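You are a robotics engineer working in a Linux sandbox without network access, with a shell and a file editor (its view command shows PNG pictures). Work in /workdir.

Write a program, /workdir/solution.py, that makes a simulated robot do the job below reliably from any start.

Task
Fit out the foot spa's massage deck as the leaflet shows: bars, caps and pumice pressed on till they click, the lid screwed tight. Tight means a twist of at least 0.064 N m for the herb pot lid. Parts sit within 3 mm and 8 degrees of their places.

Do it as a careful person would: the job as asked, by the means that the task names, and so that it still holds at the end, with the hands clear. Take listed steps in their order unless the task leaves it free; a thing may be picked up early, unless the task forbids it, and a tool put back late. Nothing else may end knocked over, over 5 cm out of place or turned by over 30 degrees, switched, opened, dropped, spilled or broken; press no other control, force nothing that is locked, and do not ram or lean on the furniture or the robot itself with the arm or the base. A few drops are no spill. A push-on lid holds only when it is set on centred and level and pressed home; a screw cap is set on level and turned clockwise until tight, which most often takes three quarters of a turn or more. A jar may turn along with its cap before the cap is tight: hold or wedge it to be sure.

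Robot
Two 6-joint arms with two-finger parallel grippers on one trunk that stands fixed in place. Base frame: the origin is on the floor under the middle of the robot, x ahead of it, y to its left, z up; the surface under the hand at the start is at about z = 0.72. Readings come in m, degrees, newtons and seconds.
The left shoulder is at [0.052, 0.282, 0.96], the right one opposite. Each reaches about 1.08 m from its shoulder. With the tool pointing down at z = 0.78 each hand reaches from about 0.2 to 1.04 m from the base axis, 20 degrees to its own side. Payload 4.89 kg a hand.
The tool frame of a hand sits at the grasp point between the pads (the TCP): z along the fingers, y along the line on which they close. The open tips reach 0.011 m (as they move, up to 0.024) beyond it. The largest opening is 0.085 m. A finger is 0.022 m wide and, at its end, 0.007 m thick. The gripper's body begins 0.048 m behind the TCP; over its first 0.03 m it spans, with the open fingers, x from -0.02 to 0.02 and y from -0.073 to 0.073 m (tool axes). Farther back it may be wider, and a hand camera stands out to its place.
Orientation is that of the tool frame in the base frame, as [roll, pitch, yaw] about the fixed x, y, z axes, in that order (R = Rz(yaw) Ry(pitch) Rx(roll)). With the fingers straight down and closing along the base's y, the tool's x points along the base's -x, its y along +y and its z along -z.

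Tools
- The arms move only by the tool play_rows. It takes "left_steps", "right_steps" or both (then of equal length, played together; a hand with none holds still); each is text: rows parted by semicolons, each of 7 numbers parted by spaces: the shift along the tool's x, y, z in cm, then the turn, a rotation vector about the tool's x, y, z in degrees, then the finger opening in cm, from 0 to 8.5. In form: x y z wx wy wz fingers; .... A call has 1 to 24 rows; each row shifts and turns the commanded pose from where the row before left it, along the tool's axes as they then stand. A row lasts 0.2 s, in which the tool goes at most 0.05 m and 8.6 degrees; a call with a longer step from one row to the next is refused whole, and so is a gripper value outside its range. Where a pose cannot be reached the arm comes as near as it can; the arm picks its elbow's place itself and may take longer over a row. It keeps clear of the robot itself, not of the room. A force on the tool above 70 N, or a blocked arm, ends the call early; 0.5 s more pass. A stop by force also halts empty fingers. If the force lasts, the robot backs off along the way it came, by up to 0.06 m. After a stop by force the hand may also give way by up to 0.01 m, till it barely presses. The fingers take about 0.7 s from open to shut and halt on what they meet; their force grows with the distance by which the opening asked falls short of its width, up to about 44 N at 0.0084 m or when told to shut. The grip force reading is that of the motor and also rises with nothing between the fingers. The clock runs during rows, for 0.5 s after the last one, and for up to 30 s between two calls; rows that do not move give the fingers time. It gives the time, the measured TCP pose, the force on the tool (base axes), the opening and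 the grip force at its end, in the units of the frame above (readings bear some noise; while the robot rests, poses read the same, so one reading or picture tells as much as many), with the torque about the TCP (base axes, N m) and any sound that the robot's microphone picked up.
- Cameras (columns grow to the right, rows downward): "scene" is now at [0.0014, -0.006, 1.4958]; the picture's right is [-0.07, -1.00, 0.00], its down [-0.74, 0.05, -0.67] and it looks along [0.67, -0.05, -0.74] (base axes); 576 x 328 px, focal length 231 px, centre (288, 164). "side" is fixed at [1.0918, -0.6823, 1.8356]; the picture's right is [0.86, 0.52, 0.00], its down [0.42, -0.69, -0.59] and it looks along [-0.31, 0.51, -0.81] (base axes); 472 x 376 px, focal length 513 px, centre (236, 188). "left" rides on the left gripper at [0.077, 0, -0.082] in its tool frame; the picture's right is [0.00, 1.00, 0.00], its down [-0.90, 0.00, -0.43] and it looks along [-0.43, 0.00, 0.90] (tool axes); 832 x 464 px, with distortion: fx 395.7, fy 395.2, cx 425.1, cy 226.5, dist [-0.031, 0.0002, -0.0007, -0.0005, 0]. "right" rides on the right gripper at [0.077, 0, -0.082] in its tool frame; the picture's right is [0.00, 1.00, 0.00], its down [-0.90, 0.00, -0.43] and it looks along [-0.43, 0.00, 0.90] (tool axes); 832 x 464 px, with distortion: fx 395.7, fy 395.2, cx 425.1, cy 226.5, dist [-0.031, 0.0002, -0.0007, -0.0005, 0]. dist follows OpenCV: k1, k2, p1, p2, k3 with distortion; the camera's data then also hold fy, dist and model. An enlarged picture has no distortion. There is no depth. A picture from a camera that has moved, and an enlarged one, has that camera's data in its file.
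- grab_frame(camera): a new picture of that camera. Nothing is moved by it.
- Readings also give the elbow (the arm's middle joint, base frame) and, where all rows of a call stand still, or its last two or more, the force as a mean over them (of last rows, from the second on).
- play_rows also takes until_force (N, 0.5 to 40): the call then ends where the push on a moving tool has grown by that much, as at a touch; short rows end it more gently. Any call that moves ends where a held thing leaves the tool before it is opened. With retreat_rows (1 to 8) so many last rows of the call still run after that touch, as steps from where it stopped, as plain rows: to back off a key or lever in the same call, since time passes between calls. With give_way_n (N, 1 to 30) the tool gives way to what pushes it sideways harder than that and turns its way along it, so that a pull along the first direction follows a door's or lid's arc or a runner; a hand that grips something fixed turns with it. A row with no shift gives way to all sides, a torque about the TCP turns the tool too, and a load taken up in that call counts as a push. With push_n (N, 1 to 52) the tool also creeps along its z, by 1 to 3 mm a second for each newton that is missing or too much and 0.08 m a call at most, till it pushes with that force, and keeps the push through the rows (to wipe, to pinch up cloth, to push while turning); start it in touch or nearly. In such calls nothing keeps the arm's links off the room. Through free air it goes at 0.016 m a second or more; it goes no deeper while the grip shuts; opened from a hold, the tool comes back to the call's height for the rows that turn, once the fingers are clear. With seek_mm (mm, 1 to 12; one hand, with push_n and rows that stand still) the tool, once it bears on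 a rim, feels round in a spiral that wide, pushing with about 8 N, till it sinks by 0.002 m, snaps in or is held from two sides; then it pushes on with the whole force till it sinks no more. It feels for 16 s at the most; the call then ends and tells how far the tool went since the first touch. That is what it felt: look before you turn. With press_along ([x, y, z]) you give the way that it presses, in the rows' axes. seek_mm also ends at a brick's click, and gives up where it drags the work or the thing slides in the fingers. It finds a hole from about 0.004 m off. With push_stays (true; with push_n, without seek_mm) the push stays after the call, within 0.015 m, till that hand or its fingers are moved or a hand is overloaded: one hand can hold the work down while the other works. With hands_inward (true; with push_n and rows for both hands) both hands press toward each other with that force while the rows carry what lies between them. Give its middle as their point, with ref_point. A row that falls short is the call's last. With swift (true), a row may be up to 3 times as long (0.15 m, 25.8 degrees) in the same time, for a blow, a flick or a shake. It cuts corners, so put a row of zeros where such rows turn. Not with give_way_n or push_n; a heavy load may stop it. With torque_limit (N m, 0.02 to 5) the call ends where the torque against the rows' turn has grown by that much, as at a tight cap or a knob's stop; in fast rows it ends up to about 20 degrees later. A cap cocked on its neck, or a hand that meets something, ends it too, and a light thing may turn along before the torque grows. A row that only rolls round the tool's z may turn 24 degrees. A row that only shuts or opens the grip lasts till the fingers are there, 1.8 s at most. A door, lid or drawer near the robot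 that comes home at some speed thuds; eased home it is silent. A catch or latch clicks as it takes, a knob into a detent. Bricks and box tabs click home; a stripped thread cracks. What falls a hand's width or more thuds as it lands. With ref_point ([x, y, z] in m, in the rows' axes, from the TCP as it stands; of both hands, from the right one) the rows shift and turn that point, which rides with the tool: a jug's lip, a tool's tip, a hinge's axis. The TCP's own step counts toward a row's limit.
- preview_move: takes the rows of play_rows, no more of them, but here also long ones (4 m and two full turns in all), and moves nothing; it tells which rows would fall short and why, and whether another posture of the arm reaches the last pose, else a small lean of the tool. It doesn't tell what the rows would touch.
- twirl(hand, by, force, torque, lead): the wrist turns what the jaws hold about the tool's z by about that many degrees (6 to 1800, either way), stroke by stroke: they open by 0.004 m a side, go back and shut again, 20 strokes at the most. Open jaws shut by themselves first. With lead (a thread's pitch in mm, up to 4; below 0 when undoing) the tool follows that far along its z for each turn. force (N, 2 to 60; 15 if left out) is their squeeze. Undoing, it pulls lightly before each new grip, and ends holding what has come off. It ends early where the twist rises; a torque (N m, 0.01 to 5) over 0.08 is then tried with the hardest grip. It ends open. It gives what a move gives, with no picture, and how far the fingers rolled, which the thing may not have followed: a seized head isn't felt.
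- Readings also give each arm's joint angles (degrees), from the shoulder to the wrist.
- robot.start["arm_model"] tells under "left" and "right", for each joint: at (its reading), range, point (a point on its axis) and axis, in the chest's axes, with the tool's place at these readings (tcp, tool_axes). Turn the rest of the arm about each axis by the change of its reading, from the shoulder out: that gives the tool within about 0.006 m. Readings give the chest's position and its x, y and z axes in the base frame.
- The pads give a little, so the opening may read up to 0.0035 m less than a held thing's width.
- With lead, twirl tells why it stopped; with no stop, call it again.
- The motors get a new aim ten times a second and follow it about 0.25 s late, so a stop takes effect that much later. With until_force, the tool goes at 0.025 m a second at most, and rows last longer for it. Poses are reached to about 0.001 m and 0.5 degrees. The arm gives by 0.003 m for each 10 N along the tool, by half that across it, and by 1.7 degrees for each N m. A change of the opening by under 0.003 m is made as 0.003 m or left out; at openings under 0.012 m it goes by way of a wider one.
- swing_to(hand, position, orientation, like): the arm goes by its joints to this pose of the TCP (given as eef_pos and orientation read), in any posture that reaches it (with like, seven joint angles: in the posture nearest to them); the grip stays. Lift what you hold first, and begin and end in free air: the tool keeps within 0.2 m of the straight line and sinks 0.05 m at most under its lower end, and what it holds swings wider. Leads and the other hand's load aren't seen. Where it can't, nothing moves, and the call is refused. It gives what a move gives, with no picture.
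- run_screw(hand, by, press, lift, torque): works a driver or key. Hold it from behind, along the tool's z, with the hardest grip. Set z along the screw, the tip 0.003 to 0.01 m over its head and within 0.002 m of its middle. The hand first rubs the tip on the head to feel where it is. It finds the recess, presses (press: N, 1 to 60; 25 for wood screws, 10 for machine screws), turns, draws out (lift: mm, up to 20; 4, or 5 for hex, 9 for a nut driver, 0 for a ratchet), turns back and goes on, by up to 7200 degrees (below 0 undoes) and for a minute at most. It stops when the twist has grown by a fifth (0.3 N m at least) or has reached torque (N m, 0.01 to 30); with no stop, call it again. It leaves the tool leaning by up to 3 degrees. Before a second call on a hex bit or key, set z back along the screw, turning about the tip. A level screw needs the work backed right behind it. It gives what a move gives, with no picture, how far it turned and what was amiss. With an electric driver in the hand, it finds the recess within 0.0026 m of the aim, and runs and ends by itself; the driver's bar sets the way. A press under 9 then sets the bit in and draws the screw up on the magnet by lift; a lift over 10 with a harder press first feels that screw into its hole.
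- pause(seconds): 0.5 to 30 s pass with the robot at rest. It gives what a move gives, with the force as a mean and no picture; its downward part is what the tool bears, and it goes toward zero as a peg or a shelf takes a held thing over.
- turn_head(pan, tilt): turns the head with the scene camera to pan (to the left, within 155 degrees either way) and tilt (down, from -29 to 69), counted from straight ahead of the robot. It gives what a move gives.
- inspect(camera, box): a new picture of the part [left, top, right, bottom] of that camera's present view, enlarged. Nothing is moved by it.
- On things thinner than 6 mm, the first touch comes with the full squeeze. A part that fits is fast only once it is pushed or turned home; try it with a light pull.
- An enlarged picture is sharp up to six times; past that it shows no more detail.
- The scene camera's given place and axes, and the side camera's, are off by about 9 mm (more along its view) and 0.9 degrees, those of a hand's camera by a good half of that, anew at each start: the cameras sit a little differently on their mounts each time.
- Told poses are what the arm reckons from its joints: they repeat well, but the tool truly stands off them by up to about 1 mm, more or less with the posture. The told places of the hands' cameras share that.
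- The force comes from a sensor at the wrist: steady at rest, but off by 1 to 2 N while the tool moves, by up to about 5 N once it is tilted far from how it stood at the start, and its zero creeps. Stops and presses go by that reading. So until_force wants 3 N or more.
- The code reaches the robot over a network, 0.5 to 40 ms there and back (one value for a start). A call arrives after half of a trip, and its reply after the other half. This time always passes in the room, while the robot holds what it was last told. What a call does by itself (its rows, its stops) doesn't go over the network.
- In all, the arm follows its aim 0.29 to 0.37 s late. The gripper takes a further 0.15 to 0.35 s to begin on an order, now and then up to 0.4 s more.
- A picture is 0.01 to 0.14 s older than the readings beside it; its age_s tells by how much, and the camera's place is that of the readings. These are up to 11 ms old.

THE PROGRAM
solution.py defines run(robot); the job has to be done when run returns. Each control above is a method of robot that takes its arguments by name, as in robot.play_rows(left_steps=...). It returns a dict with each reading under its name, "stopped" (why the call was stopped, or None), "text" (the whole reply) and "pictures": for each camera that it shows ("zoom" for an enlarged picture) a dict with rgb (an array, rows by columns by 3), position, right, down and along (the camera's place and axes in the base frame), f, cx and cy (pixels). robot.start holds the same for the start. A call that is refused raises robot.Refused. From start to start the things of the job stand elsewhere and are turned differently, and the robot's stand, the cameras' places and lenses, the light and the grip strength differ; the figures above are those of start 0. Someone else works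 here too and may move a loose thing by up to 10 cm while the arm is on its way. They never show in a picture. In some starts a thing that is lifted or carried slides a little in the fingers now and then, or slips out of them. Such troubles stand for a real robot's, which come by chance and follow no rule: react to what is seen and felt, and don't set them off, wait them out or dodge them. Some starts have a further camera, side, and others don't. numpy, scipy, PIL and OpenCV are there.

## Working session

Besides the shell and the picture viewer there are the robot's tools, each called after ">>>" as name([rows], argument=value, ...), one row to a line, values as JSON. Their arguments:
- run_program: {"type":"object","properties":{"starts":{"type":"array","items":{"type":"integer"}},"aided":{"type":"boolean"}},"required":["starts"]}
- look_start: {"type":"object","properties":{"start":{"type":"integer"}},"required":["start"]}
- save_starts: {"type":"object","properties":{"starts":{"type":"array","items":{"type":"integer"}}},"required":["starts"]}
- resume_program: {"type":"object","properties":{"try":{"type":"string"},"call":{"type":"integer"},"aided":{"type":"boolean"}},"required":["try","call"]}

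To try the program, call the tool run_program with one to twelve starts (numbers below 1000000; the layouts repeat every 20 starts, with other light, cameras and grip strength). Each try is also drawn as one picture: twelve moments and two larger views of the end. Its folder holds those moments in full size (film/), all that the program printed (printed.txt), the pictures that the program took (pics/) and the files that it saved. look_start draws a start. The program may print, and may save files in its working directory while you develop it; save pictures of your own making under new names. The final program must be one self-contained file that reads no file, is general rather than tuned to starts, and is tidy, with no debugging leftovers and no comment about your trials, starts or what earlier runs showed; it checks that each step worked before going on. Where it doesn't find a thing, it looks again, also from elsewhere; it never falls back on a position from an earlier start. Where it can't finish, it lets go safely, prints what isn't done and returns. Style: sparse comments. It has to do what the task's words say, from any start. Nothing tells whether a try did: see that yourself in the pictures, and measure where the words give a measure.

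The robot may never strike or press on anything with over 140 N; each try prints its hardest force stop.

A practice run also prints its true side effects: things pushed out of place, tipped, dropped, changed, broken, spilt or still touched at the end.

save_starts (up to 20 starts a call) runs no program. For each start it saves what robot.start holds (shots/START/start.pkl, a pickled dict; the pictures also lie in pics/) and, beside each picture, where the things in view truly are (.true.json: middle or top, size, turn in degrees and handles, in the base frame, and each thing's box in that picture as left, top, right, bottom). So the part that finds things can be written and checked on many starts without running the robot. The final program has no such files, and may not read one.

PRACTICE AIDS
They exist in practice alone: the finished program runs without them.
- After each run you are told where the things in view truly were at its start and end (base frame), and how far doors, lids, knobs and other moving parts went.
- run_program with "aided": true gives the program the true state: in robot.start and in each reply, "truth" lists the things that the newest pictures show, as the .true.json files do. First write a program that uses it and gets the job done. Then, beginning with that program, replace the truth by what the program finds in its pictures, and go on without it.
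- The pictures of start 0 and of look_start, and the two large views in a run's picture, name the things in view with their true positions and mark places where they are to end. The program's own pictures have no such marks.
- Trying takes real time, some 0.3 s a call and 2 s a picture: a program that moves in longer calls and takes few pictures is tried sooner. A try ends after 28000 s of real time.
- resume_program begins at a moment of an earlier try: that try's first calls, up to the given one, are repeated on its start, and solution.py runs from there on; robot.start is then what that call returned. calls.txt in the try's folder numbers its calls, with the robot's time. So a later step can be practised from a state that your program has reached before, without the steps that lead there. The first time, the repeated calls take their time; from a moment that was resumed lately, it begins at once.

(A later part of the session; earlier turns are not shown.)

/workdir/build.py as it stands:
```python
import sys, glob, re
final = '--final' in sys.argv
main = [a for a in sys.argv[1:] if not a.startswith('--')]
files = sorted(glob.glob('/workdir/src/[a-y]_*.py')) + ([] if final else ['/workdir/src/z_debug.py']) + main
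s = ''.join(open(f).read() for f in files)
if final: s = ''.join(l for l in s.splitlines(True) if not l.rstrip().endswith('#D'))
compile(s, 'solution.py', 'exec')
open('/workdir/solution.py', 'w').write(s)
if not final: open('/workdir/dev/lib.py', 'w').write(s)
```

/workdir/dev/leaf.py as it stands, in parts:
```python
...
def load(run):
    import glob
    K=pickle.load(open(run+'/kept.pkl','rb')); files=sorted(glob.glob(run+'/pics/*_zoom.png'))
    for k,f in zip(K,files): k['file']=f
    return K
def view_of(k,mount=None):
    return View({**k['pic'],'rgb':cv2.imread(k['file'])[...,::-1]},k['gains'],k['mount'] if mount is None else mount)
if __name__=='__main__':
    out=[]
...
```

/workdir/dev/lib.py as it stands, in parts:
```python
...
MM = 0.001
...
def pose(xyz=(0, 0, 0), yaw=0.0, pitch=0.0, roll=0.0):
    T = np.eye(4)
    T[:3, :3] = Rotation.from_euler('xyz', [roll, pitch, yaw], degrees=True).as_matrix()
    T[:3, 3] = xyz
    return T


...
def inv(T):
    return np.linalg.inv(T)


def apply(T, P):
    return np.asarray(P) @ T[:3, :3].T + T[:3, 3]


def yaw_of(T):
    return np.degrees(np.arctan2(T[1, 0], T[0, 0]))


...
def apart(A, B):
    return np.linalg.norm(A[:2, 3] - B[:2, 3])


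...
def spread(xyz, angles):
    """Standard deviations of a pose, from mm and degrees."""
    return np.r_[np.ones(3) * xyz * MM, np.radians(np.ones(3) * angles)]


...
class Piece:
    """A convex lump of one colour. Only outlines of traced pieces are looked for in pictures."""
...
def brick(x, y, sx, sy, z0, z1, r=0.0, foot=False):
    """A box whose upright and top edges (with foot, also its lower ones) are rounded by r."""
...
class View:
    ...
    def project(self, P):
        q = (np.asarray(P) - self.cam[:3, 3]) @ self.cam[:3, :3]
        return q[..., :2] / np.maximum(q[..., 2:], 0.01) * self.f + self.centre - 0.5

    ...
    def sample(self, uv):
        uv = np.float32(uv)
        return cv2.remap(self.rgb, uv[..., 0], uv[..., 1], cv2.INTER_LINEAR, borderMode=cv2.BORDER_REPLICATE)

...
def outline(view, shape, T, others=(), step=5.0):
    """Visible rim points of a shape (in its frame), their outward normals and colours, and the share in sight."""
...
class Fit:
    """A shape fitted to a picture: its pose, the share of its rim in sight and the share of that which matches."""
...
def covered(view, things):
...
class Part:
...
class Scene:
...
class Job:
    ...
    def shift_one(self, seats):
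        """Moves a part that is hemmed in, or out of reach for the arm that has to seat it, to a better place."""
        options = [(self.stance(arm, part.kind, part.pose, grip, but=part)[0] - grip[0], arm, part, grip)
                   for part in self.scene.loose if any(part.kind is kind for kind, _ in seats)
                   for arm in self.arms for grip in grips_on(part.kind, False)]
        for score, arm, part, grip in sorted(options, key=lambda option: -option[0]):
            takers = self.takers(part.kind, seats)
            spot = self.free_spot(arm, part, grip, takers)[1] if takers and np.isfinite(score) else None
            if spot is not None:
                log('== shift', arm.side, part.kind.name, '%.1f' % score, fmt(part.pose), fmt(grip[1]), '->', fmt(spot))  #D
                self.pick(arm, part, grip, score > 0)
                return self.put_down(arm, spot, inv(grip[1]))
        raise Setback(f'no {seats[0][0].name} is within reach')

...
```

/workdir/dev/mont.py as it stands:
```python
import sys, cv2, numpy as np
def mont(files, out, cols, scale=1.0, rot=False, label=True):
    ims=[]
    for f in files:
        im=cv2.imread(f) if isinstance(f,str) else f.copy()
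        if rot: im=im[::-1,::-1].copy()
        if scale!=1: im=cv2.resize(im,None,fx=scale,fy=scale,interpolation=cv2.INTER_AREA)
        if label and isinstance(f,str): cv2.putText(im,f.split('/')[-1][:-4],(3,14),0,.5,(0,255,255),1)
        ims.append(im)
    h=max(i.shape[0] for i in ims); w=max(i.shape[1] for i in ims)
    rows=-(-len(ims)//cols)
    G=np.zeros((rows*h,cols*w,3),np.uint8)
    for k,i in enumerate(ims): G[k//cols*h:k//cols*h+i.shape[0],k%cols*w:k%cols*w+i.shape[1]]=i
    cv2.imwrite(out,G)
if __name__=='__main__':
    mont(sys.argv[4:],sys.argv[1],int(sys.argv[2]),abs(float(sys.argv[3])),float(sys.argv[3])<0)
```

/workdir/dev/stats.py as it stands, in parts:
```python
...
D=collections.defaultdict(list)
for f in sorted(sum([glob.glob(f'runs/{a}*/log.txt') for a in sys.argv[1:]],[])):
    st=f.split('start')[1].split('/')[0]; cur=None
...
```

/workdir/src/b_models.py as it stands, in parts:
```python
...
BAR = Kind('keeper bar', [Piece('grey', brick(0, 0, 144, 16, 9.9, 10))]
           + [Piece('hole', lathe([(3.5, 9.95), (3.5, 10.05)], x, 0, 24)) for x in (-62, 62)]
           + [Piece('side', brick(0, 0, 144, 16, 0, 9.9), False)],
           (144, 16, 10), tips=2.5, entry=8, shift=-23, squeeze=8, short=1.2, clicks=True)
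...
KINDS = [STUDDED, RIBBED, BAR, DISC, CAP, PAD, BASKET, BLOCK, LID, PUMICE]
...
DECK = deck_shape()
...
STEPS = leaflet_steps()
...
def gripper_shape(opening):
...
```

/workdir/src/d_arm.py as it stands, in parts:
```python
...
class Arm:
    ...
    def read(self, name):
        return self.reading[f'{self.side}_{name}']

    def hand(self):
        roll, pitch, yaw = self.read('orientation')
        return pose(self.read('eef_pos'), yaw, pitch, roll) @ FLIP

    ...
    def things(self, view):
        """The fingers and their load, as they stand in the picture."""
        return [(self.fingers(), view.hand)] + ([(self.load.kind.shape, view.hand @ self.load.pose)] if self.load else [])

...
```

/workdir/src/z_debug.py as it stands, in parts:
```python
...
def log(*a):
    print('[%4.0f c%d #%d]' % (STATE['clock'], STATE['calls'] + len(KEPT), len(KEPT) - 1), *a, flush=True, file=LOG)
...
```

```bash
cd /workdir && cat > dev/t_hover.py <<'EOF'
import sys; sys.path.insert(0,'dev')
from leaf import *
import glob
BY={k.name:k for k in KINDS}
def nums(s): return [float(v) for v in re.findall(r'-?\d+\.?\d*',s)]
def P(s):
    v=nums(s); return pose(np.array(v[:3])*MM,v[5],v[4],v[3])
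def events(prefix):
    out=[]
    for run in sorted(glob.glob(f'runs/{prefix}*')):
        K=load(run); cur=None
        for l in open(run+'/log.txt'):
            m=re.match(r'\[ *\d+ c\d+ #(\d+)\] +(.*)',l)
            if not m: continue
            i,t=int(m.group(1)),m.group(2)
            m=re.match(r'== (left|right) ([a-z ]+) (\(.*?\)) -> (\(.*?\))',t)
            if m: cur=dict(run=run,K=K,st=run.split('start')[1],side=m.group(1),kind=BY[m.group(2)],seat=P(m.group(4)),gaps=[]); out.append(cur)
            elif t.startswith('== shift'): cur={'gaps':[]}
            elif cur is None: continue
            elif t.startswith('look'): cur['above']=i; cur['look']=P(t[:t.index(')')]); cur['turn']=nums(t[t.index(')'):])[1]
            elif t.startswith('around'): cur['around']=i
            elif t.startswith('load'): cur['load']=P(t)
            elif t.startswith('held'): cur['hover']=i; cur['heldline']=t
            elif t.startswith('deck m'): cur['shift']=P(t[t.index('at seat'):]); cur['deck']=P(t[t.index('('):t.index(')')])
            elif t.startswith('gap'): cur['gaps'].append(nums(t)[:6])
            elif t.startswith('seated'): cur['seated']=i
            elif t.startswith('SETBACK'): cur.setdefault('setback',t[8:])
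    return out
def scene_of(k):
    deck,loose,fitted=pickle.loads(k['ctx']); s=Scene(); s.deck=s.mat=deck
    s.loose=[Part(BY[n],T) for n,T in loose]; s.fitted=[(BY[n],T) for n,T in fitted]; return s
def edge_strength(view,world,normals):
    uv=view.project(world)
    a=np.log(view.sample(uv-1.0*normals)+10)-np.log(view.sample(uv+1.0*normals)+10)
    d=np.linalg.norm(a,axis=-1)
    return d/(d+0.25)
if __name__=='__main__':
    for e in events('010'):
        if not e['gaps'] or e['gaps'][0][2]>8 and e['kind'] is BAR: continue
        if e['kind'].name.split()[-1] not in sys.argv[1:]: continue
        k=e['K'][e['hover']]; v=view_of(k); s=scene_of(k)
        others=s.things()[1:]+[(gripper_shape(k['width']),v.hand),(e['kind'].shape,v.hand@e['load'])]
        D=e['deck']; pts,nrm,col,_=outline(v,DECK,D,others,4); W=apply(D,pts)
        S=(D@e['seat'])[:3,3]; near=np.linalg.norm(W-S,axis=1)<0.11; W,nrm=W[near],nrm[near]
        g=np.arange(-2.5,2.6,.25); X,Y,Z=np.meshgrid(g,g,np.arange(-1.5,1.6,.25),indexing='ij')
        off=np.c_[X.ravel(),Y.ravel(),Z.ravel()]*MM
        sc=edge_strength(v,W[None]+(off@v.hand[:3,:3].T)[:,None],nrm).mean(1)
        b=sc.argmax(); z0=np.where(np.abs(off[:,2])<1e-6,sc,0).argmax(); c=np.linalg.norm(off,axis=1).argmin()
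        print('%s%s %-8s yaw%4.0f n%3d best %s %.2f  z0 %s %.2f  now %.2f | %s'%(e['st'],e['side'][0],e['kind'].name[:8],yaw_of(v.hand),len(W),(off[b]/MM).round(2),sc[b],(off[z0,:2]/MM).round(2),sc[z0],sc[c],' '.join('%.1f,%.1f%s'%(g[3],g[4],'*' if g[2]<2 else '') for g in e['gaps'])))
EOF
python3 build.py; python3 dev/t_hover.py pad cap bar
```

```text
21l keeper b yaw  90 n329 best [0. 0. 0.] 0.71  z0 [0. 0.] 0.71  now 0.71 | -0.1,0.7*
21l keeper b yaw  90 n249 best [0. 0. 0.] 0.73  z0 [0. 0.] 0.73  now 0.73 | -0.2,0.4*
21l keeper b yaw -90 n142 best [0.   0.   0.25] 0.77  z0 [0. 0.] 0.76  now 0.76 | -0.0,0.5 0.3,0.3 0.4,-0.3 -0.2,-0.6*
21l disc cap yaw  -0 n155 best [-0.25  0.    0.  ] 0.73  z0 [-0.25  0.  ] 0.73  now 0.71 | -0.3,-0.6 -0.0,0.1*
21l disc cap yaw  -0 n217 best [-0.25  0.    0.5 ] 0.72  z0 [0. 0.] 0.72  now 0.72 | 0.6,0.2 0.5,0.2 -0.2,-0.1*
21r toe pad  yaw -90 n219 best [ 0.   -0.75 -0.5 ] 0.63  z0 [-0.25 -0.75] 0.63  now 0.45 | -0.6,0.4 -0.6,0.3 1.0,0.2 -0.7,0.2*
21r toe pad  yaw -90 n186 best [-1.25 -1.    0.  ] 0.63  z0 [-1.25 -1.  ] 0.63  now 0.35 | 0.2,-0.3 0.1,-0.1 0.8,-0.6 -1.1,1.1 0.3,0.4 -0.9,-0.6 2.3,0.0 -2.4,0.2
21r toe pad  yaw -90 n187 best [-1.25 -0.5  -0.5 ] 0.64  z0 [-1.5  -0.75] 0.64  now 0.34 | 0.2,0.5 0.2,0.2 1.7,0.3 -1.2,0.3*
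22r keeper b yaw -90 n210 best [0.   0.25 0.75] 0.77  z0 [0.25 0.  ] 0.73  now 0.73 | -0.1,0.8*
22r keeper b yaw -90 n165 best [-0.25  0.25  0.5 ] 0.69  z0 [0. 0.] 0.68  now 0.68 | -0.2,0.6 -0.3,0.5*
22r keeper b yaw -90 n142 best [-0.5   0.25 -0.25] 0.68  z0 [-0.5   0.25] 0.68  now 0.66 | -0.3,0.0*
22r disc cap yaw   1 n153 best [0.25 0.   0.5 ] 0.72  z0 [0.5 0. ] 0.72  now 0.67 | 0.2,0.4*
22r disc cap yaw   0 n214 best [ 0.25  0.25 -0.25] 0.71  z0 [0.25 0.25] 0.71  now 0.68 | 0.0,0.1*
22r toe pad  yaw -90 n217 best [-0.25  0.    0.  ] 0.62  z0 [-0.25  0.  ] 0.62  now 0.60 | 0.7,-0.4 0.4,0.3 1.1,-0.0 -0.9,0.1*
22r toe pad  yaw -90 n219 best [-0.25  0.25 -0.25] 0.59  z0 [-0.25  0.25] 0.59  now 0.56 | -0.4,0.0*
24l keeper b yaw -90 n198 best [-0.25  0.5   0.5 ] 0.72  z0 [-0.25  0.25] 0.71  now 0.68 | 0.0,-0.3 -0.1,-0.1*
25r keeper b yaw  90 n307 best [0.   0.25 0.25] 0.78  z0 [0.   0.25] 0.78  now 0.75 | -0.3,-0.0*
25r keeper b yaw  90 n259 best [1.25 0.   0.25] 0.71  z0 [1.25 0.  ] 0.70  now 0.49 | 0.5,0.3*
25r keeper b yaw  90 n260 best [0.   0.   0.25] 0.74  z0 [0. 0.] 0.74  now 0.74 | 0.3,0.3*
25r disc cap yaw   0 n152 best [-0.25  0.    0.  ] 0.75  z0 [-0.25  0.  ] 0.75  now 0.73 | 0.1,-0.3*
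25r disc cap yaw   0 n213 best [ 0.    0.   -0.25] 0.72  z0 [0. 0.] 0.72  now 0.72 | 0.1,-0.0*
25r toe pad  yaw  90 n383 best [0. 0. 0.] 0.69  z0 [0. 0.] 0.69  now 0.69 | 0.7,-0.6 0.5,-0.5 0.7,-0.2*
25r toe pad  yaw  90 n384 best [0.   0.   0.25] 0.69  z0 [0. 0.] 0.69  now 0.69 | 0.2,0.0*
26l keeper b yaw -90 n202 best [0. 0. 0.] 0.76  z0 [0. 0.] 0.76  now 0.76 | -0.1,-0.2*
26l keeper b yaw  90 n259 best [ 0.    0.   -0.25] 0.67  z0 [0. 0.] 0.66  now 0.66 | -0.3,-0.2*
26l keeper b yaw  90 n249 best [0.  0.  0.5] 0.71  z0 [0. 0.] 0.70  now 0.70 | -0.0,0.2*
26l disc cap yaw  -0 n154 best [-0.5   0.25  0.25] 0.73  z0 [-0.5   0.25] 0.73  now 0.68 | -0.5,-0.3 -0.3,0.2*
26l disc cap yaw  -0 n209 best [0.   0.25 0.  ] 0.71  z0 [0.   0.25] 0.71  now 0.70 | -0.3,0.3*
26r toe pad  yaw -90 n207 best [ 0.   -0.25 -0.25] 0.65  z0 [-0.25  0.  ] 0.64  now 0.64 | -0.0,0.4*
26r toe pad  yaw -90 n208 best [ 0.    0.   -0.25] 0.67  z0 [-0.25  0.  ] 0.66  now 0.66 | -0.7,0.3*
28l keeper b yaw -90 n203 best [-0.25  0.25  0.25] 0.75  z0 [0. 0.] 0.74  now 0.74 | -0.4,-0.4*
```

```bash
cd /workdir && python3 dev/t_hover.py roller | awk '{printf "%s\n",$0}' | sed -E 's/ +/ /g; s/z0.*now/now/' | cut -c1-130
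```

```text
21l studded yaw -0 n452 best [0. 0. 0.] 0.60 now 0.60 | -0.5,0.4*
21l ribbed r yaw 0 n382 best [ 0. 0. -0.25] 0.67 now 0.67 | 0.2,-0.1 -0.3,-0.0 1.1,-0.1 -0.4,0.3*
21l ribbed r yaw -0 n655 best [0. 0. 0.] 0.64 now 0.64 | -0.6,-0.1*
21l ribbed r yaw 0 n469 best [0. 0. 0.] 0.69 now 0.69 | 0.2,-0.4*
21l studded yaw -0 n519 best [ 0. 0. -0.25] 0.66 now 0.66 | -0.5,0.2*
21l ribbed r yaw -0 n475 best [0. 0.25 0.5 ] 0.63 now 0.62 | -0.3,-0.2*
22l ribbed r yaw -0 n469 best [0. 0. 0.25] 0.66 now 0.66 | -0.4,-0.1*
22l studded yaw -0 n540 best [0. 0. 0.] 0.63 now 0.63 | -0.1,0.5 0.0,0.3 0.9,0.1 -0.6,0.4*
22r ribbed r yaw 0 n496 best [0. 0. 0.25] 0.61 now 0.61 | 1.0,0.3*
22r ribbed r yaw 0 n336 best [ 0.25 0. -0.25] 0.65 now 0.64 | 0.1,0.3*
22r studded yaw 0 n378 best [0. 0. 0.5] 0.62 now 0.61 | 0.1,0.2*
22r ribbed r yaw 0 n615 best [0. 0. 0.] 0.65 now 0.65 | -0.2,0.2*
23l studded yaw -0 n451 best [0. 0. 0.] 0.61 now 0.61 | 0.3,-0.2*
23l ribbed r yaw 0 n437 best [0. 0. 0.25] 0.62 now 0.61 | -0.6,0.2*
23l ribbed r yaw -0 n341 best [-0.25 0. 0.25] 0.67 now 0.67 | 0.3,-0.4*
23l studded yaw 0 n548 best [-0.25 0. 0.25] 0.65 now 0.65 | -0.5,0.2*
23l ribbed r yaw -0 n620 best [0. 0. 0.] 0.66 now 0.66 | 0.5,-0.2*
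23l ribbed r yaw -0 n426 best [-0.25 -0.25 0.5 ] 0.72 now 0.72 | -0.0,-0.5*
24l studded yaw 0 n453 best [0. 0.25 0. ] 0.53 now 0.53 | 0.7,-0.1 0.4,-0.0 1.1,0.1 -0.6,0.3*
24l ribbed r yaw -0 n477 best [ 0.5 -0.25 -0.5 ] 0.55 now 0.53 | 0.4,-0.0 0.2,0.1 0.8,0.1 -0.5,0.7*
24l ribbed r yaw -0 n346 best [ 0.5 0.25 -0.25] 0.61 now 0.57 | 0.3,-0.3*
24l ribbed r yaw -0 n640 best [0. 0. 0.25] 0.59 now 0.59 | 0.3,-0.3 0.2,-0.3 0.8,-0.3 -0.9,-0.1*
24l studded yaw 0 n530 best [0. 0.25 0. ] 0.62 now 0.61 | 0.5,-0.2*
24l ribbed r yaw 0 n423 best [0. 0. 0.5] 0.68 now 0.67 | 0.0,-0.0*
25l studded yaw -0 n460 best [ 0.25 0. -0.25] 0.57 now 0.57 | -0.3,0.0*
25l ribbed r yaw 0 n392 best [0. 0. 0.25] 0.63 now 0.62 | 0.6,-0.5*
25l studded yaw -0 n556 best [ 0. -0.25 0. ] 0.63 now 0.63 | 0.3,-0.1*
25l ribbed r yaw -0 n640 best [0. 0. 0.25] 0.63 now 0.63 | 0.3,-0.0*
25l ribbed r yaw -0 n452 best [0. 0. 0.] 0.70 now 0.70 | 0.1,-0.1*
25r ribbed r yaw 0 n475 best [0. 0.25 0.25] 0.64 now 0.64 | 1.0,0.0*
26l studded yaw -0 n453 best [0. 0.25 0. ] 0.58 now 0.57 | 0.1,-0.5*
26l ribbed r yaw 0 n533 best [ 0. 0. -0.25] 0.60 now 0.60 | 0.4,-0.2*
26l ribbed r yaw 0 n354 best [0. 0. 0.] 0.65 now 0.65 | -0.0,0.1*
26l studded yaw 0 n551 best [ 0. 0. -0.25] 0.63 now 0.63 | 0.6,0.4*
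26l ribbed r yaw 0 n620 best [ 0. 0. -0.25] 0.64 now 0.63 | 0.4,-0.5*
26l ribbed r yaw 0 n437 best [ 0. 0.25 -0.25] 0.72 now 0.72 | 0.4,-0.2*
27l studded yaw -0 n446 best [ 0. -0.25 0. ] 0.57 now 0.57 | -0.4,-0.1*
27l ribbed r yaw 0 n480 best [ 0.25 -0.25 -0.25] 0.58 now 0.57 | 0.1,-0.1*
27l ribbed r yaw 0 n352 best [0.25 0. 0. ] 0.64 now 0.63 | 0.8,0.0*
27l ribbed r yaw 0 n649 best [0. 0. 0.] 0.62 now 0.62 | 0.4,0.0*
27l ribbed r yaw 0 n459 best [0. 0. 0.] 0.67 now 0.67 | 0.5,-0.0*
27l studded yaw 0 n521 best [0. 0.25 0. ] 0.63 now 0.63 | 0.2,-0.2*
28l studded yaw -0 n468 best [0. 0. 0.] 0.58 now 0.58 | 0.1,-0.3 -0.1,-0.3 0.7,-0.0 -0.2,0.2*
28l ribbed r yaw 0 n485 best [ 0.25 0. -0.25] 0.59 now 0.59 | 0.4,0.3 0.3,-0.0 1.3,0.1 -0.9,0.4*
28l ribbed r yaw -0 n347 best [0. 0. 0.25] 0.66 now 0.66 | -0.2,-0.2*
28l ribbed r yaw -0 n667 best [ 0. 0. -0.25] 0.62 now 0.62 | -0.6,0.2*
28l ribbed r yaw 0 n478 best [ 0. 0. -0.25] 0.68 now 0.68 | 0.2,0.2*
28l studded yaw 0 n539 best [0. 0. 0.] 0.65 now 0.65 | 0.2,0.1*
```

```bash
cd /workdir && cat > dev/t_held.py <<'EOF'
from t_hover import *
for e in events('010'):
    if 'hover' not in e or e['kind'].name.split()[-1] not in sys.argv[1:]: continue
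    t=e['heldline']; a,b=t.split('free'); A,B=nums(a),nums(b)
    print('%s%s %-4s load %.1f %.1f | held m%.2f %.1f %.1f | free m%.2f %.1f %.1f p%.1f | %s %s'%(e['st'],e['side'][0],e['kind'].name[:4],e['load'][0,3]/MM,e['load'][2,3]/MM,A[0],A[3],A[4],B[0],B[3]-e['load'][0,3]/MM,B[5]-e['load'][2,3]/MM,B[7],len(e['gaps']),e.get('setback','')[-24:]))
EOF
python3 dev/t_held.py roller | awk '$0 !~ /\| 1 $/ || NR%4==0'
```

```text
21l ribb load -0.9 -30.4 | held m0.80 -0.9 0.0 | free m0.81 0.5 -0.7 p-0.1 | 4 
21l ribb load -1.5 -29.5 | held m0.75 -1.4 0.0 | free m0.80 0.3 -1.0 p0.8 | 1 
22l stud load -0.6 -29.0 | held m0.84 -1.4 0.0 | free m0.85 0.1 -0.4 p2.5 | 4 
22r ribb load 0.7 -28.0 | held m0.75 0.4 0.2 | free m0.82 0.3 -1.2 p0.4 | 1 
23l stud load -0.3 -30.3 | held m0.79 -0.2 0.2 | free m0.80 0.8 -1.0 p-1.1 | 1 
24l stud load 0.5 -29.5 | held m0.81 -0.6 -0.5 | free m0.80 0.3 -0.5 p3.1 | 0  has slid in the fingers
24l stud load -0.6 -29.1 | held m0.75 -1.7 -0.6 | free m0.75 1.1 -1.6 p2.1 | 0  has slid in the fingers
24l stud load -0.3 -28.9 | held m0.76 -1.2 -0.5 | free m0.79 0.7 -0.9 p2.4 | 4 
24l ribb load 0.2 -29.9 | held m0.67 -0.6 -0.2 | free m0.77 2.4 -3.3 p-1.0 | 4 
24l ribb load -0.5 -29.7 | held m0.60 -0.8 -0.6 | free m0.83 2.5 -3.7 p-0.4 | 0  has slid in the fingers
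24l ribb load 0.1 -30.8 | held m0.66 -0.3 -0.2 | free m0.87 1.8 -3.3 p0.2 | 0  has slid in the fingers
24l ribb load -0.9 -29.4 | held m0.59 -1.5 -0.2 | free m0.79 2.4 -3.5 p-0.4 | 0  has slid in the fingers
24l ribb load -0.8 -29.4 | held m0.65 -1.2 -0.5 | free m0.83 2.4 -3.3 p-0.3 | 4 
24l stud load -0.2 -30.2 | held m0.71 0.6 -0.5 | free m0.68 0.6 -0.4 p1.2 | 1 
25l stud load 0.6 -30.3 | held m0.78 0.6 -0.0 | free m0.78 0.1 0.4 p-0.9 | 1 
26l stud load -0.1 -29.9 | held m0.86 -0.6 -0.1 | free m0.86 0.1 -0.2 p1.5 | 1 
26l ribb load 0.0 -28.9 | held m0.66 0.1 0.0 | free m0.71 0.9 -2.0 p0.2 | 1 
27l ribb load -0.8 -29.3 | held m0.78 -0.7 -0.3 | free m0.79 0.1 -0.2 p0.4 | 1 
28l stud load -0.3 -30.1 | held m0.80 -1.6 -0.2 | free m0.84 0.3 -0.9 p2.4 | 0  has slid in the fingers
28l stud load -1.2 -28.8 | held m0.67 -2.6 -0.2 | free m0.83 1.8 -2.3 p2.3 | 0  has slid in the fingers
28l stud load -0.5 -29.9 | held m0.83 -1.4 -0.2 | free m0.80 0.1 -0.3 p2.7 | 4 
28l ribb load -0.7 -30.2 | held m0.74 -0.8 0.1 | free m0.77 0.7 -1.1 p-0.6 | 4 
28l ribb load -0.8 -29.8 | held m0.85 -1.0 -0.0 | free m0.85 0.2 -0.6 p0.5 | 1 
```

```bash
cd /workdir && cat > dev/t_slide.py <<'EOF'
from t_hover import *
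def grain(view):
    """Doubled-angle gradient field, saturated."""
    L=np.log(view.rgb+10); gx,gy=cv2.Sobel(L,-1,1,0)/8,cv2.Sobel(L,-1,0,1)/8
    a,b,e=(gx*gx-gy*gy).sum(-1),(2*gx*gy).sum(-1),(gx*gx+gy*gy).sum(-1)
    return np.dstack([a,b])/(e+0.04**2)[...,None]
def shift(ref,now,mask,n=30):
    A=grain(ref)*mask[...,None]; B=cv2.copyMakeBorder(grain(now),n,n,n,n,cv2.BORDER_CONSTANT)
    c=cv2.matchTemplate(np.float32(B),np.float32(A),cv2.TM_CCORR)/(A*A).sum()
    i,j=np.unravel_index(c.argmax(),c.shape)
    d=0.5*(c[i-1,j]-c[i+1,j])/(c[i-1,j]+c[i+1,j]-2*c[i,j]) if 0<i<2*n else 0
    c2=c.copy(); c2[max(i-4,0):i+5]=0
    return i-n+d,j-n,c.max(),c2.max()
if __name__=='__main__':
  D={}
  for e in events(sys.argv[1]):
    if 'hover' not in e: continue
    k0,k1=e['K'][e['around']],e['K'][e['hover']]; v0,v1=view_of(k0),view_of(k1)
    m=cv2.dilate(covered(v0,[(e['kind'].shape,v0.hand@e['load'])]),np.ones((3,3),np.uint8))*(1-covered(v1,[(gripper_shape(k1['width']),v1.hand)]))
    r=shift(v0,v1,m); D.setdefault(e['kind'].name,[]).append((e['st'],e['hover'],*r))
  for k,v in D.items():
    a=np.array([x[2:] for x in v]); print(k,len(v),'dv med %.2f'%np.median(a[:,0]),'|dv| 90%% %.2f'%np.percentile(np.abs(a[:,0]),90),'peak min/med %.2f %.2f'%(a[:,2].min(),np.median(a[:,2])),'2nd/peak max %.2f'%(a[:,3]/a[:,2]).max())
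    print('    ',' '.join('%s#%d:%.1f,%d(%.2f)'%x[:5] for x in v if abs(x[2])>1))
EOF
python3 dev/t_slide.py 010
```

```text
studded roller 20 dv med -0.11 |dv| 90% 0.58 peak min/med 0.38 0.57 2nd/peak max 0.47
     28#10:-1.1,-1(0.56) 28#17:-2.5,0(0.50)
ribbed roller 35 dv med -0.01 |dv| 90% 0.70 peak min/med 0.48 0.68 2nd/peak max 0.57
     23#14:1.1,4(0.71) 26#18:-1.1,1(0.66)
keeper bar 32 dv med 0.07 |dv| 90% 0.70 peak min/med 0.36 0.59 2nd/peak max 0.93
     
heel disc 8 dv med -0.14 |dv| 90% 0.41 peak min/med 0.43 0.58 2nd/peak max 0.29
     
disc cap 8 dv med 0.41 |dv| 90% 0.67 peak min/med 0.42 0.47 2nd/peak max 0.56
     21#54:1.2,2(0.42)
toe pad 10 dv med -0.34 |dv| 90% 0.83 peak min/med 0.40 0.46 2nd/peak max 0.64
     22#69:-1.1,0(0.45)
herb basket 4 dv med -0.10 |dv| 90% 0.41 peak min/med 0.48 0.58 2nd/peak max 0.53
     
herb block 4 dv med -0.09 |dv| 90% 0.32 peak min/med 0.41 0.57 2nd/peak max 0.61
     
lid 3 dv med -0.16 |dv| 90% 0.29 peak min/med 0.69 0.79 2nd/peak max 0.31
     
pumice 3 dv med -0.15 |dv| 90% 0.22 peak min/med 0.57 0.62 2nd/peak max 0.58
     
```

```bash
cd /workdir && cat > dev/t_bar.py <<'EOF'
from t_hover import *
ends=[Piece('end', brick(x,0,0.1,16,0,9.9)) for x in (-72,72)]
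shapes={'top':BAR.shape,'ends':BAR.shape+ends}
res={k:[] for k in ['fit',*shapes]}
for e in events('010'):
    if e['kind'] is not BAR or 'around' not in e: continue
    out={k:[] for k in res}
    for i in (e['above'],e['around']):
        k=e['K'][i]; v=view_of(k); s=scene_of(k)
        T=e['look'].copy(); T[2,3]=s.level; T=T@pose(yaw=e['turn'])
        others=[t for t in s.things() if apart(t[1],T)>0.01]+[(gripper_shape(k['width']),v.hand)]
        f=Fit(v,BAR.shape,T,spread([6,6,.01],[.01,.01,3]),others,6*MM)
        out['fit'].append((inv(T)@f.pose)[0,3])
        for n,sh in shapes.items():
            pts,nrm,col,_=outline(v,sh,f.pose,others,2)
            xs=np.arange(-4,4.01,.1)*MM
            sc=edge_strength(v,apply(f.pose,pts)[None]+xs[:,None,None]*f.pose[:3,0],nrm)
            out[n].append((inv(T)@f.pose)[0,3]+xs[sc.sum(1).argmax()])
    for n in res: res[n].append((out[n][1]-out[n][0])/MM)
for n in res: print(n,np.round(res[n],1))
EOF
python3 dev/t_bar.py
```

```text
fit [-0.1  0.5  0.1 -0.   0.1  0.1  0.7  0.2  0.1  0.4 -0.1  0.1  0.  -0.1  0.2 -0.3  0.3  0.6  0.1  1.3  0.1  1.   0.   0.1  0.   0.  -2.1 -1.6 -1.6 -1.9 -1.7 -2.2 -1.6 -2.1 -1.6 -2.4 -1.6 -1.2  0.5  0.3 -0.1  0.1  0.1
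  0.6  0.5 -2.   0.7]
top [ 0.  -0.2  0.2 -0.   0.2  0.1 -0.   0.2  0.2  0.4 -0.   0.1  0.  -0.1  0.  -0.2  0.2  0.3  0.2  0.4  0.1  0.1  0.   0.   0.1  0.1  0.3  0.5  0.4 -0.1  0.4  0.1  0.1 -0.1  0.1  0.   0.6  1.1  0.4  0.2  0.   0.2  0.1
  0.6  0.2 -0.1  0.4]
ends [ 0.  -0.2  0.1 -0.   0.2  0.  -0.   0.2  0.2  0.4 -0.1  0.2  0.   0.   0.  -0.2  0.2  0.3  0.2  0.4  0.2  0.1  0.   0.4  0.1  0.1  0.3  0.5  0.9  0.7  0.6  0.1  0.1 -0.1  0.8  0.   0.8  1.2  0.5  0.4  0.   0.2  0.2
  0.7  0.3 -0.1  0.6]
```

```bash
cd /workdir && grep -n -B3 -A2 "left the tool" runs/00[89]*/printed.txt | cut -c1-210; for f in runs/009_start0 runs/008_start0; do grep -n "left the tool" $f/calls.txt | cut -c1-200; done; sed -n 40,44p runs/009_start0/calls.txt | cut -c1-300
```

```text
runs/009_start0/printed.txt-19-[  88 c41 #14]   grip F[-0.3 -0.6  0.4] T[ 0.03 -0.04  0.01] w25.2 g17
runs/009_start0/printed.txt-20-[  88 c41 #14]   load (0.1 0.0 -28.6 | 0.0 0.0 0.0)
runs/009_start0/printed.txt-21-[  88 c42 #15]   held m0.83 s0.99 r0.09 (-0.1 0.1 -28.7 | -0.0 0.0 -0.0) free m0.90 s0.99 r0.09 (-0.4 0.1 -29.0 | -0.1 1.5 0.0)
runs/009_start0/printed.txt:22:[  91 c44 #15]    ~ stopped in row 7 (left hand): the held thing left the tool; the commanded pose is now the measured one
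runs/009_start0/printed.txt-23-[  91 c44 #15] SETBACK the left arm was stopped on its way
runs/009_start0/printed.txt-24-[  96 c49 #16] == left ribbed roller (705.5 195.4 729.3 | -0.0 0.0 0.3) -> (40.0 46.0 18.2 | 0.0 0.0 0.0) 0
--
runs/009_start0/printed.txt-40-[ 134 c72 #23]   grip F[-0.2 -0.4  0.1] T[ 0.07 -0.04  0.01] w26.0 g17
runs/009_start0/printed.txt-41-[ 134 c72 #23]   load (0.1 0.0 -28.9 | 0.0 0.0 0.0)
runs/009_start0/printed.txt-42-[ 134 c73 #24]   held m0.80 s1.00 r0.08 (-0.1 0.1 -28.9 | -0.0 0.0 -0.2) free m0.84 s1.00 r0.09 (-0.4 -0.0 -29.2 | -0.1 1.3 -0.3)
runs/009_start0/printed.txt:43:[ 136 c74 #24]    ~ stopped in row 3 (left hand): the held thing left the tool; the commanded pose is now the measured one
runs/009_start0/printed.txt-44-[ 136 c74 #24] SETBACK the left arm was stopped on its way
runs/009_start0/printed.txt-45-[ 141 c79 #25] == left ribbed roller (803.1 162.4 730.1 | -0.0 0.0 -2.8) -> (40.0 -46.0 18.2 | 0.0 0.0 0.0) 0
40 85.5 s inspect
41 87.9 s play_rows
42 87.9 s inspect
43 89.2 s play_rows
44 91.0 s play_rows
```

```bash
cd /workdir && cat > dev/t_seat.py <<'EOF'
from t_hover import *
R={}
for run in sorted(glob.glob('runs/'+sys.argv[1]+'*')):
    K=load(run); st=run.split('start')[1]; L=open(run+'/log.txt').read()
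    for m in re.finditer(r'#(\d+)\] +survey m\S+ s\S+ r\S+ (\(.*?\))\n(.*)',L):
        if 'seated' not in m.group(3): continue
        i=int(m.group(1)); k=K[i]; v=view_of(k); s=scene_of(k); s.deck=P(m.group(2))
        last=s.fitted[-1]; n=next(j for j,step in enumerate(STEPS) if any(np.allclose(T,last[1]) and kd is last[0] for kd,T in step))
        for j in (n,n+1):
          for kind,seat in STEPS[j] if j<len(STEPS) else ():
            filled=any(kd is kind and np.allclose(T,seat) for kd,T in s.fitted); T=s.deck@seat
            others=[t for t in s.things() if not (t[0] is kind.shape and np.allclose(t[1],T))]+[(gripper_shape(k['width']),v.hand)]
            f=Fit(v,kind.shape,T,spread([1,1,.01],[.01,.01,.01 if kind.round else 1]),others,3*MM,kind.rough)
            line=apply(T,np.c_[np.linspace(-.38,.38,60)*kind.length,np.zeros(60),np.full(60,kind.height)]); b=v.sample(v.project(line)[None])[0].max(1)
            R.setdefault((kind.name,filled),[]).append((f.match,f.seen,b.min()/np.median(b),apart(f.pose,T)/MM,st,i))
for key in sorted(R):
    a=np.array([r[:4] for r in R[key]]); print('%-15s %d n%3d match %.2f..%.2f seen %.2f..  even %.2f..%.2f  off max %.1f'%(*key,len(a),a[:,0].min(),a[:,0].max(),a[:,1].min(),a[:,2].min(),a[:,2].max(),a[:,3].max()))
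EOF
python3 dev/t_seat.py 010
```

```text
disc cap        0 n 20 match 0.00..0.00 seen 0.83..  even 0.67..0.94  off max 0.0
disc cap        1 n 12 match 0.91..1.00 seen 0.79..  even 0.43..0.90  off max 0.6
heel disc       0 n 32 match 0.00..0.00 seen 0.74..  even 0.54..0.86  off max 0.0
heel disc       1 n 12 match 0.90..0.98 seen 0.77..  even 0.37..0.83  off max 0.7
herb basket     0 n  8 match 0.00..0.00 seen 0.51..  even 0.76..0.84  off max 0.0
herb basket     1 n  4 match 0.94..1.00 seen 0.51..  even 0.67..0.78  off max 0.8
herb block      0 n  4 match 0.00..0.00 seen 0.43..  even 0.74..0.77  off max 0.0
herb block      1 n  4 match 0.78..1.00 seen 0.43..  even 0.89..0.96  off max 1.7
keeper bar      0 n160 match 0.37..0.78 seen 1.00..  even 0.18..0.93  off max 6.5
keeper bar      1 n 26 match 0.55..0.97 seen 1.00..  even 0.91..0.99  off max 0.6
lid             0 n  4 match 0.00..0.00 seen 1.00..  even 0.26..0.50  off max 0.0
lid             1 n  3 match 0.98..1.00 seen 1.00..  even 0.64..0.72  off max 0.8
pumice          0 n  3 match 0.00..0.13 seen 0.92..  even 0.38..0.39  off max 0.4
pumice          1 n  3 match 0.98..0.98 seen 0.94..  even 0.36..0.41  off max 0.9
ribbed roller   0 n 89 match 0.00..0.00 seen 0.85..  even 0.48..0.78  off max 0.0
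ribbed roller   1 n103 match 0.86..0.99 seen 0.85..  even 0.76..0.93  off max 1.0
studded roller  0 n 31 match 0.00..0.00 seen 0.83..  even 0.52..0.80  off max 0.0
studded roller  1 n 65 match 0.96..1.00 seen 0.85..  even 0.83..0.98  off max 1.2
toe pad         0 n 20 match 0.00..0.00 seen 0.84..  even 0.32..0.68  off max 0.0
toe pad         1 n 12 match 0.76..0.97 seen 0.77..  even 0.25..0.98  off max 1.2
```

```bash
cd /workdir && sed -i 's/np.full(60,kind.height)/np.full(60,0.002)/' dev/t_seat.py && python3 dev/t_seat.py 010 | grep bar
```

```text
keeper bar      0 n160 match 0.37..0.78 seen 1.00..  even 0.13..0.44  off max 6.5
keeper bar      1 n 26 match 0.55..0.97 seen 1.00..  even 0.91..0.99  off max 0.6
```

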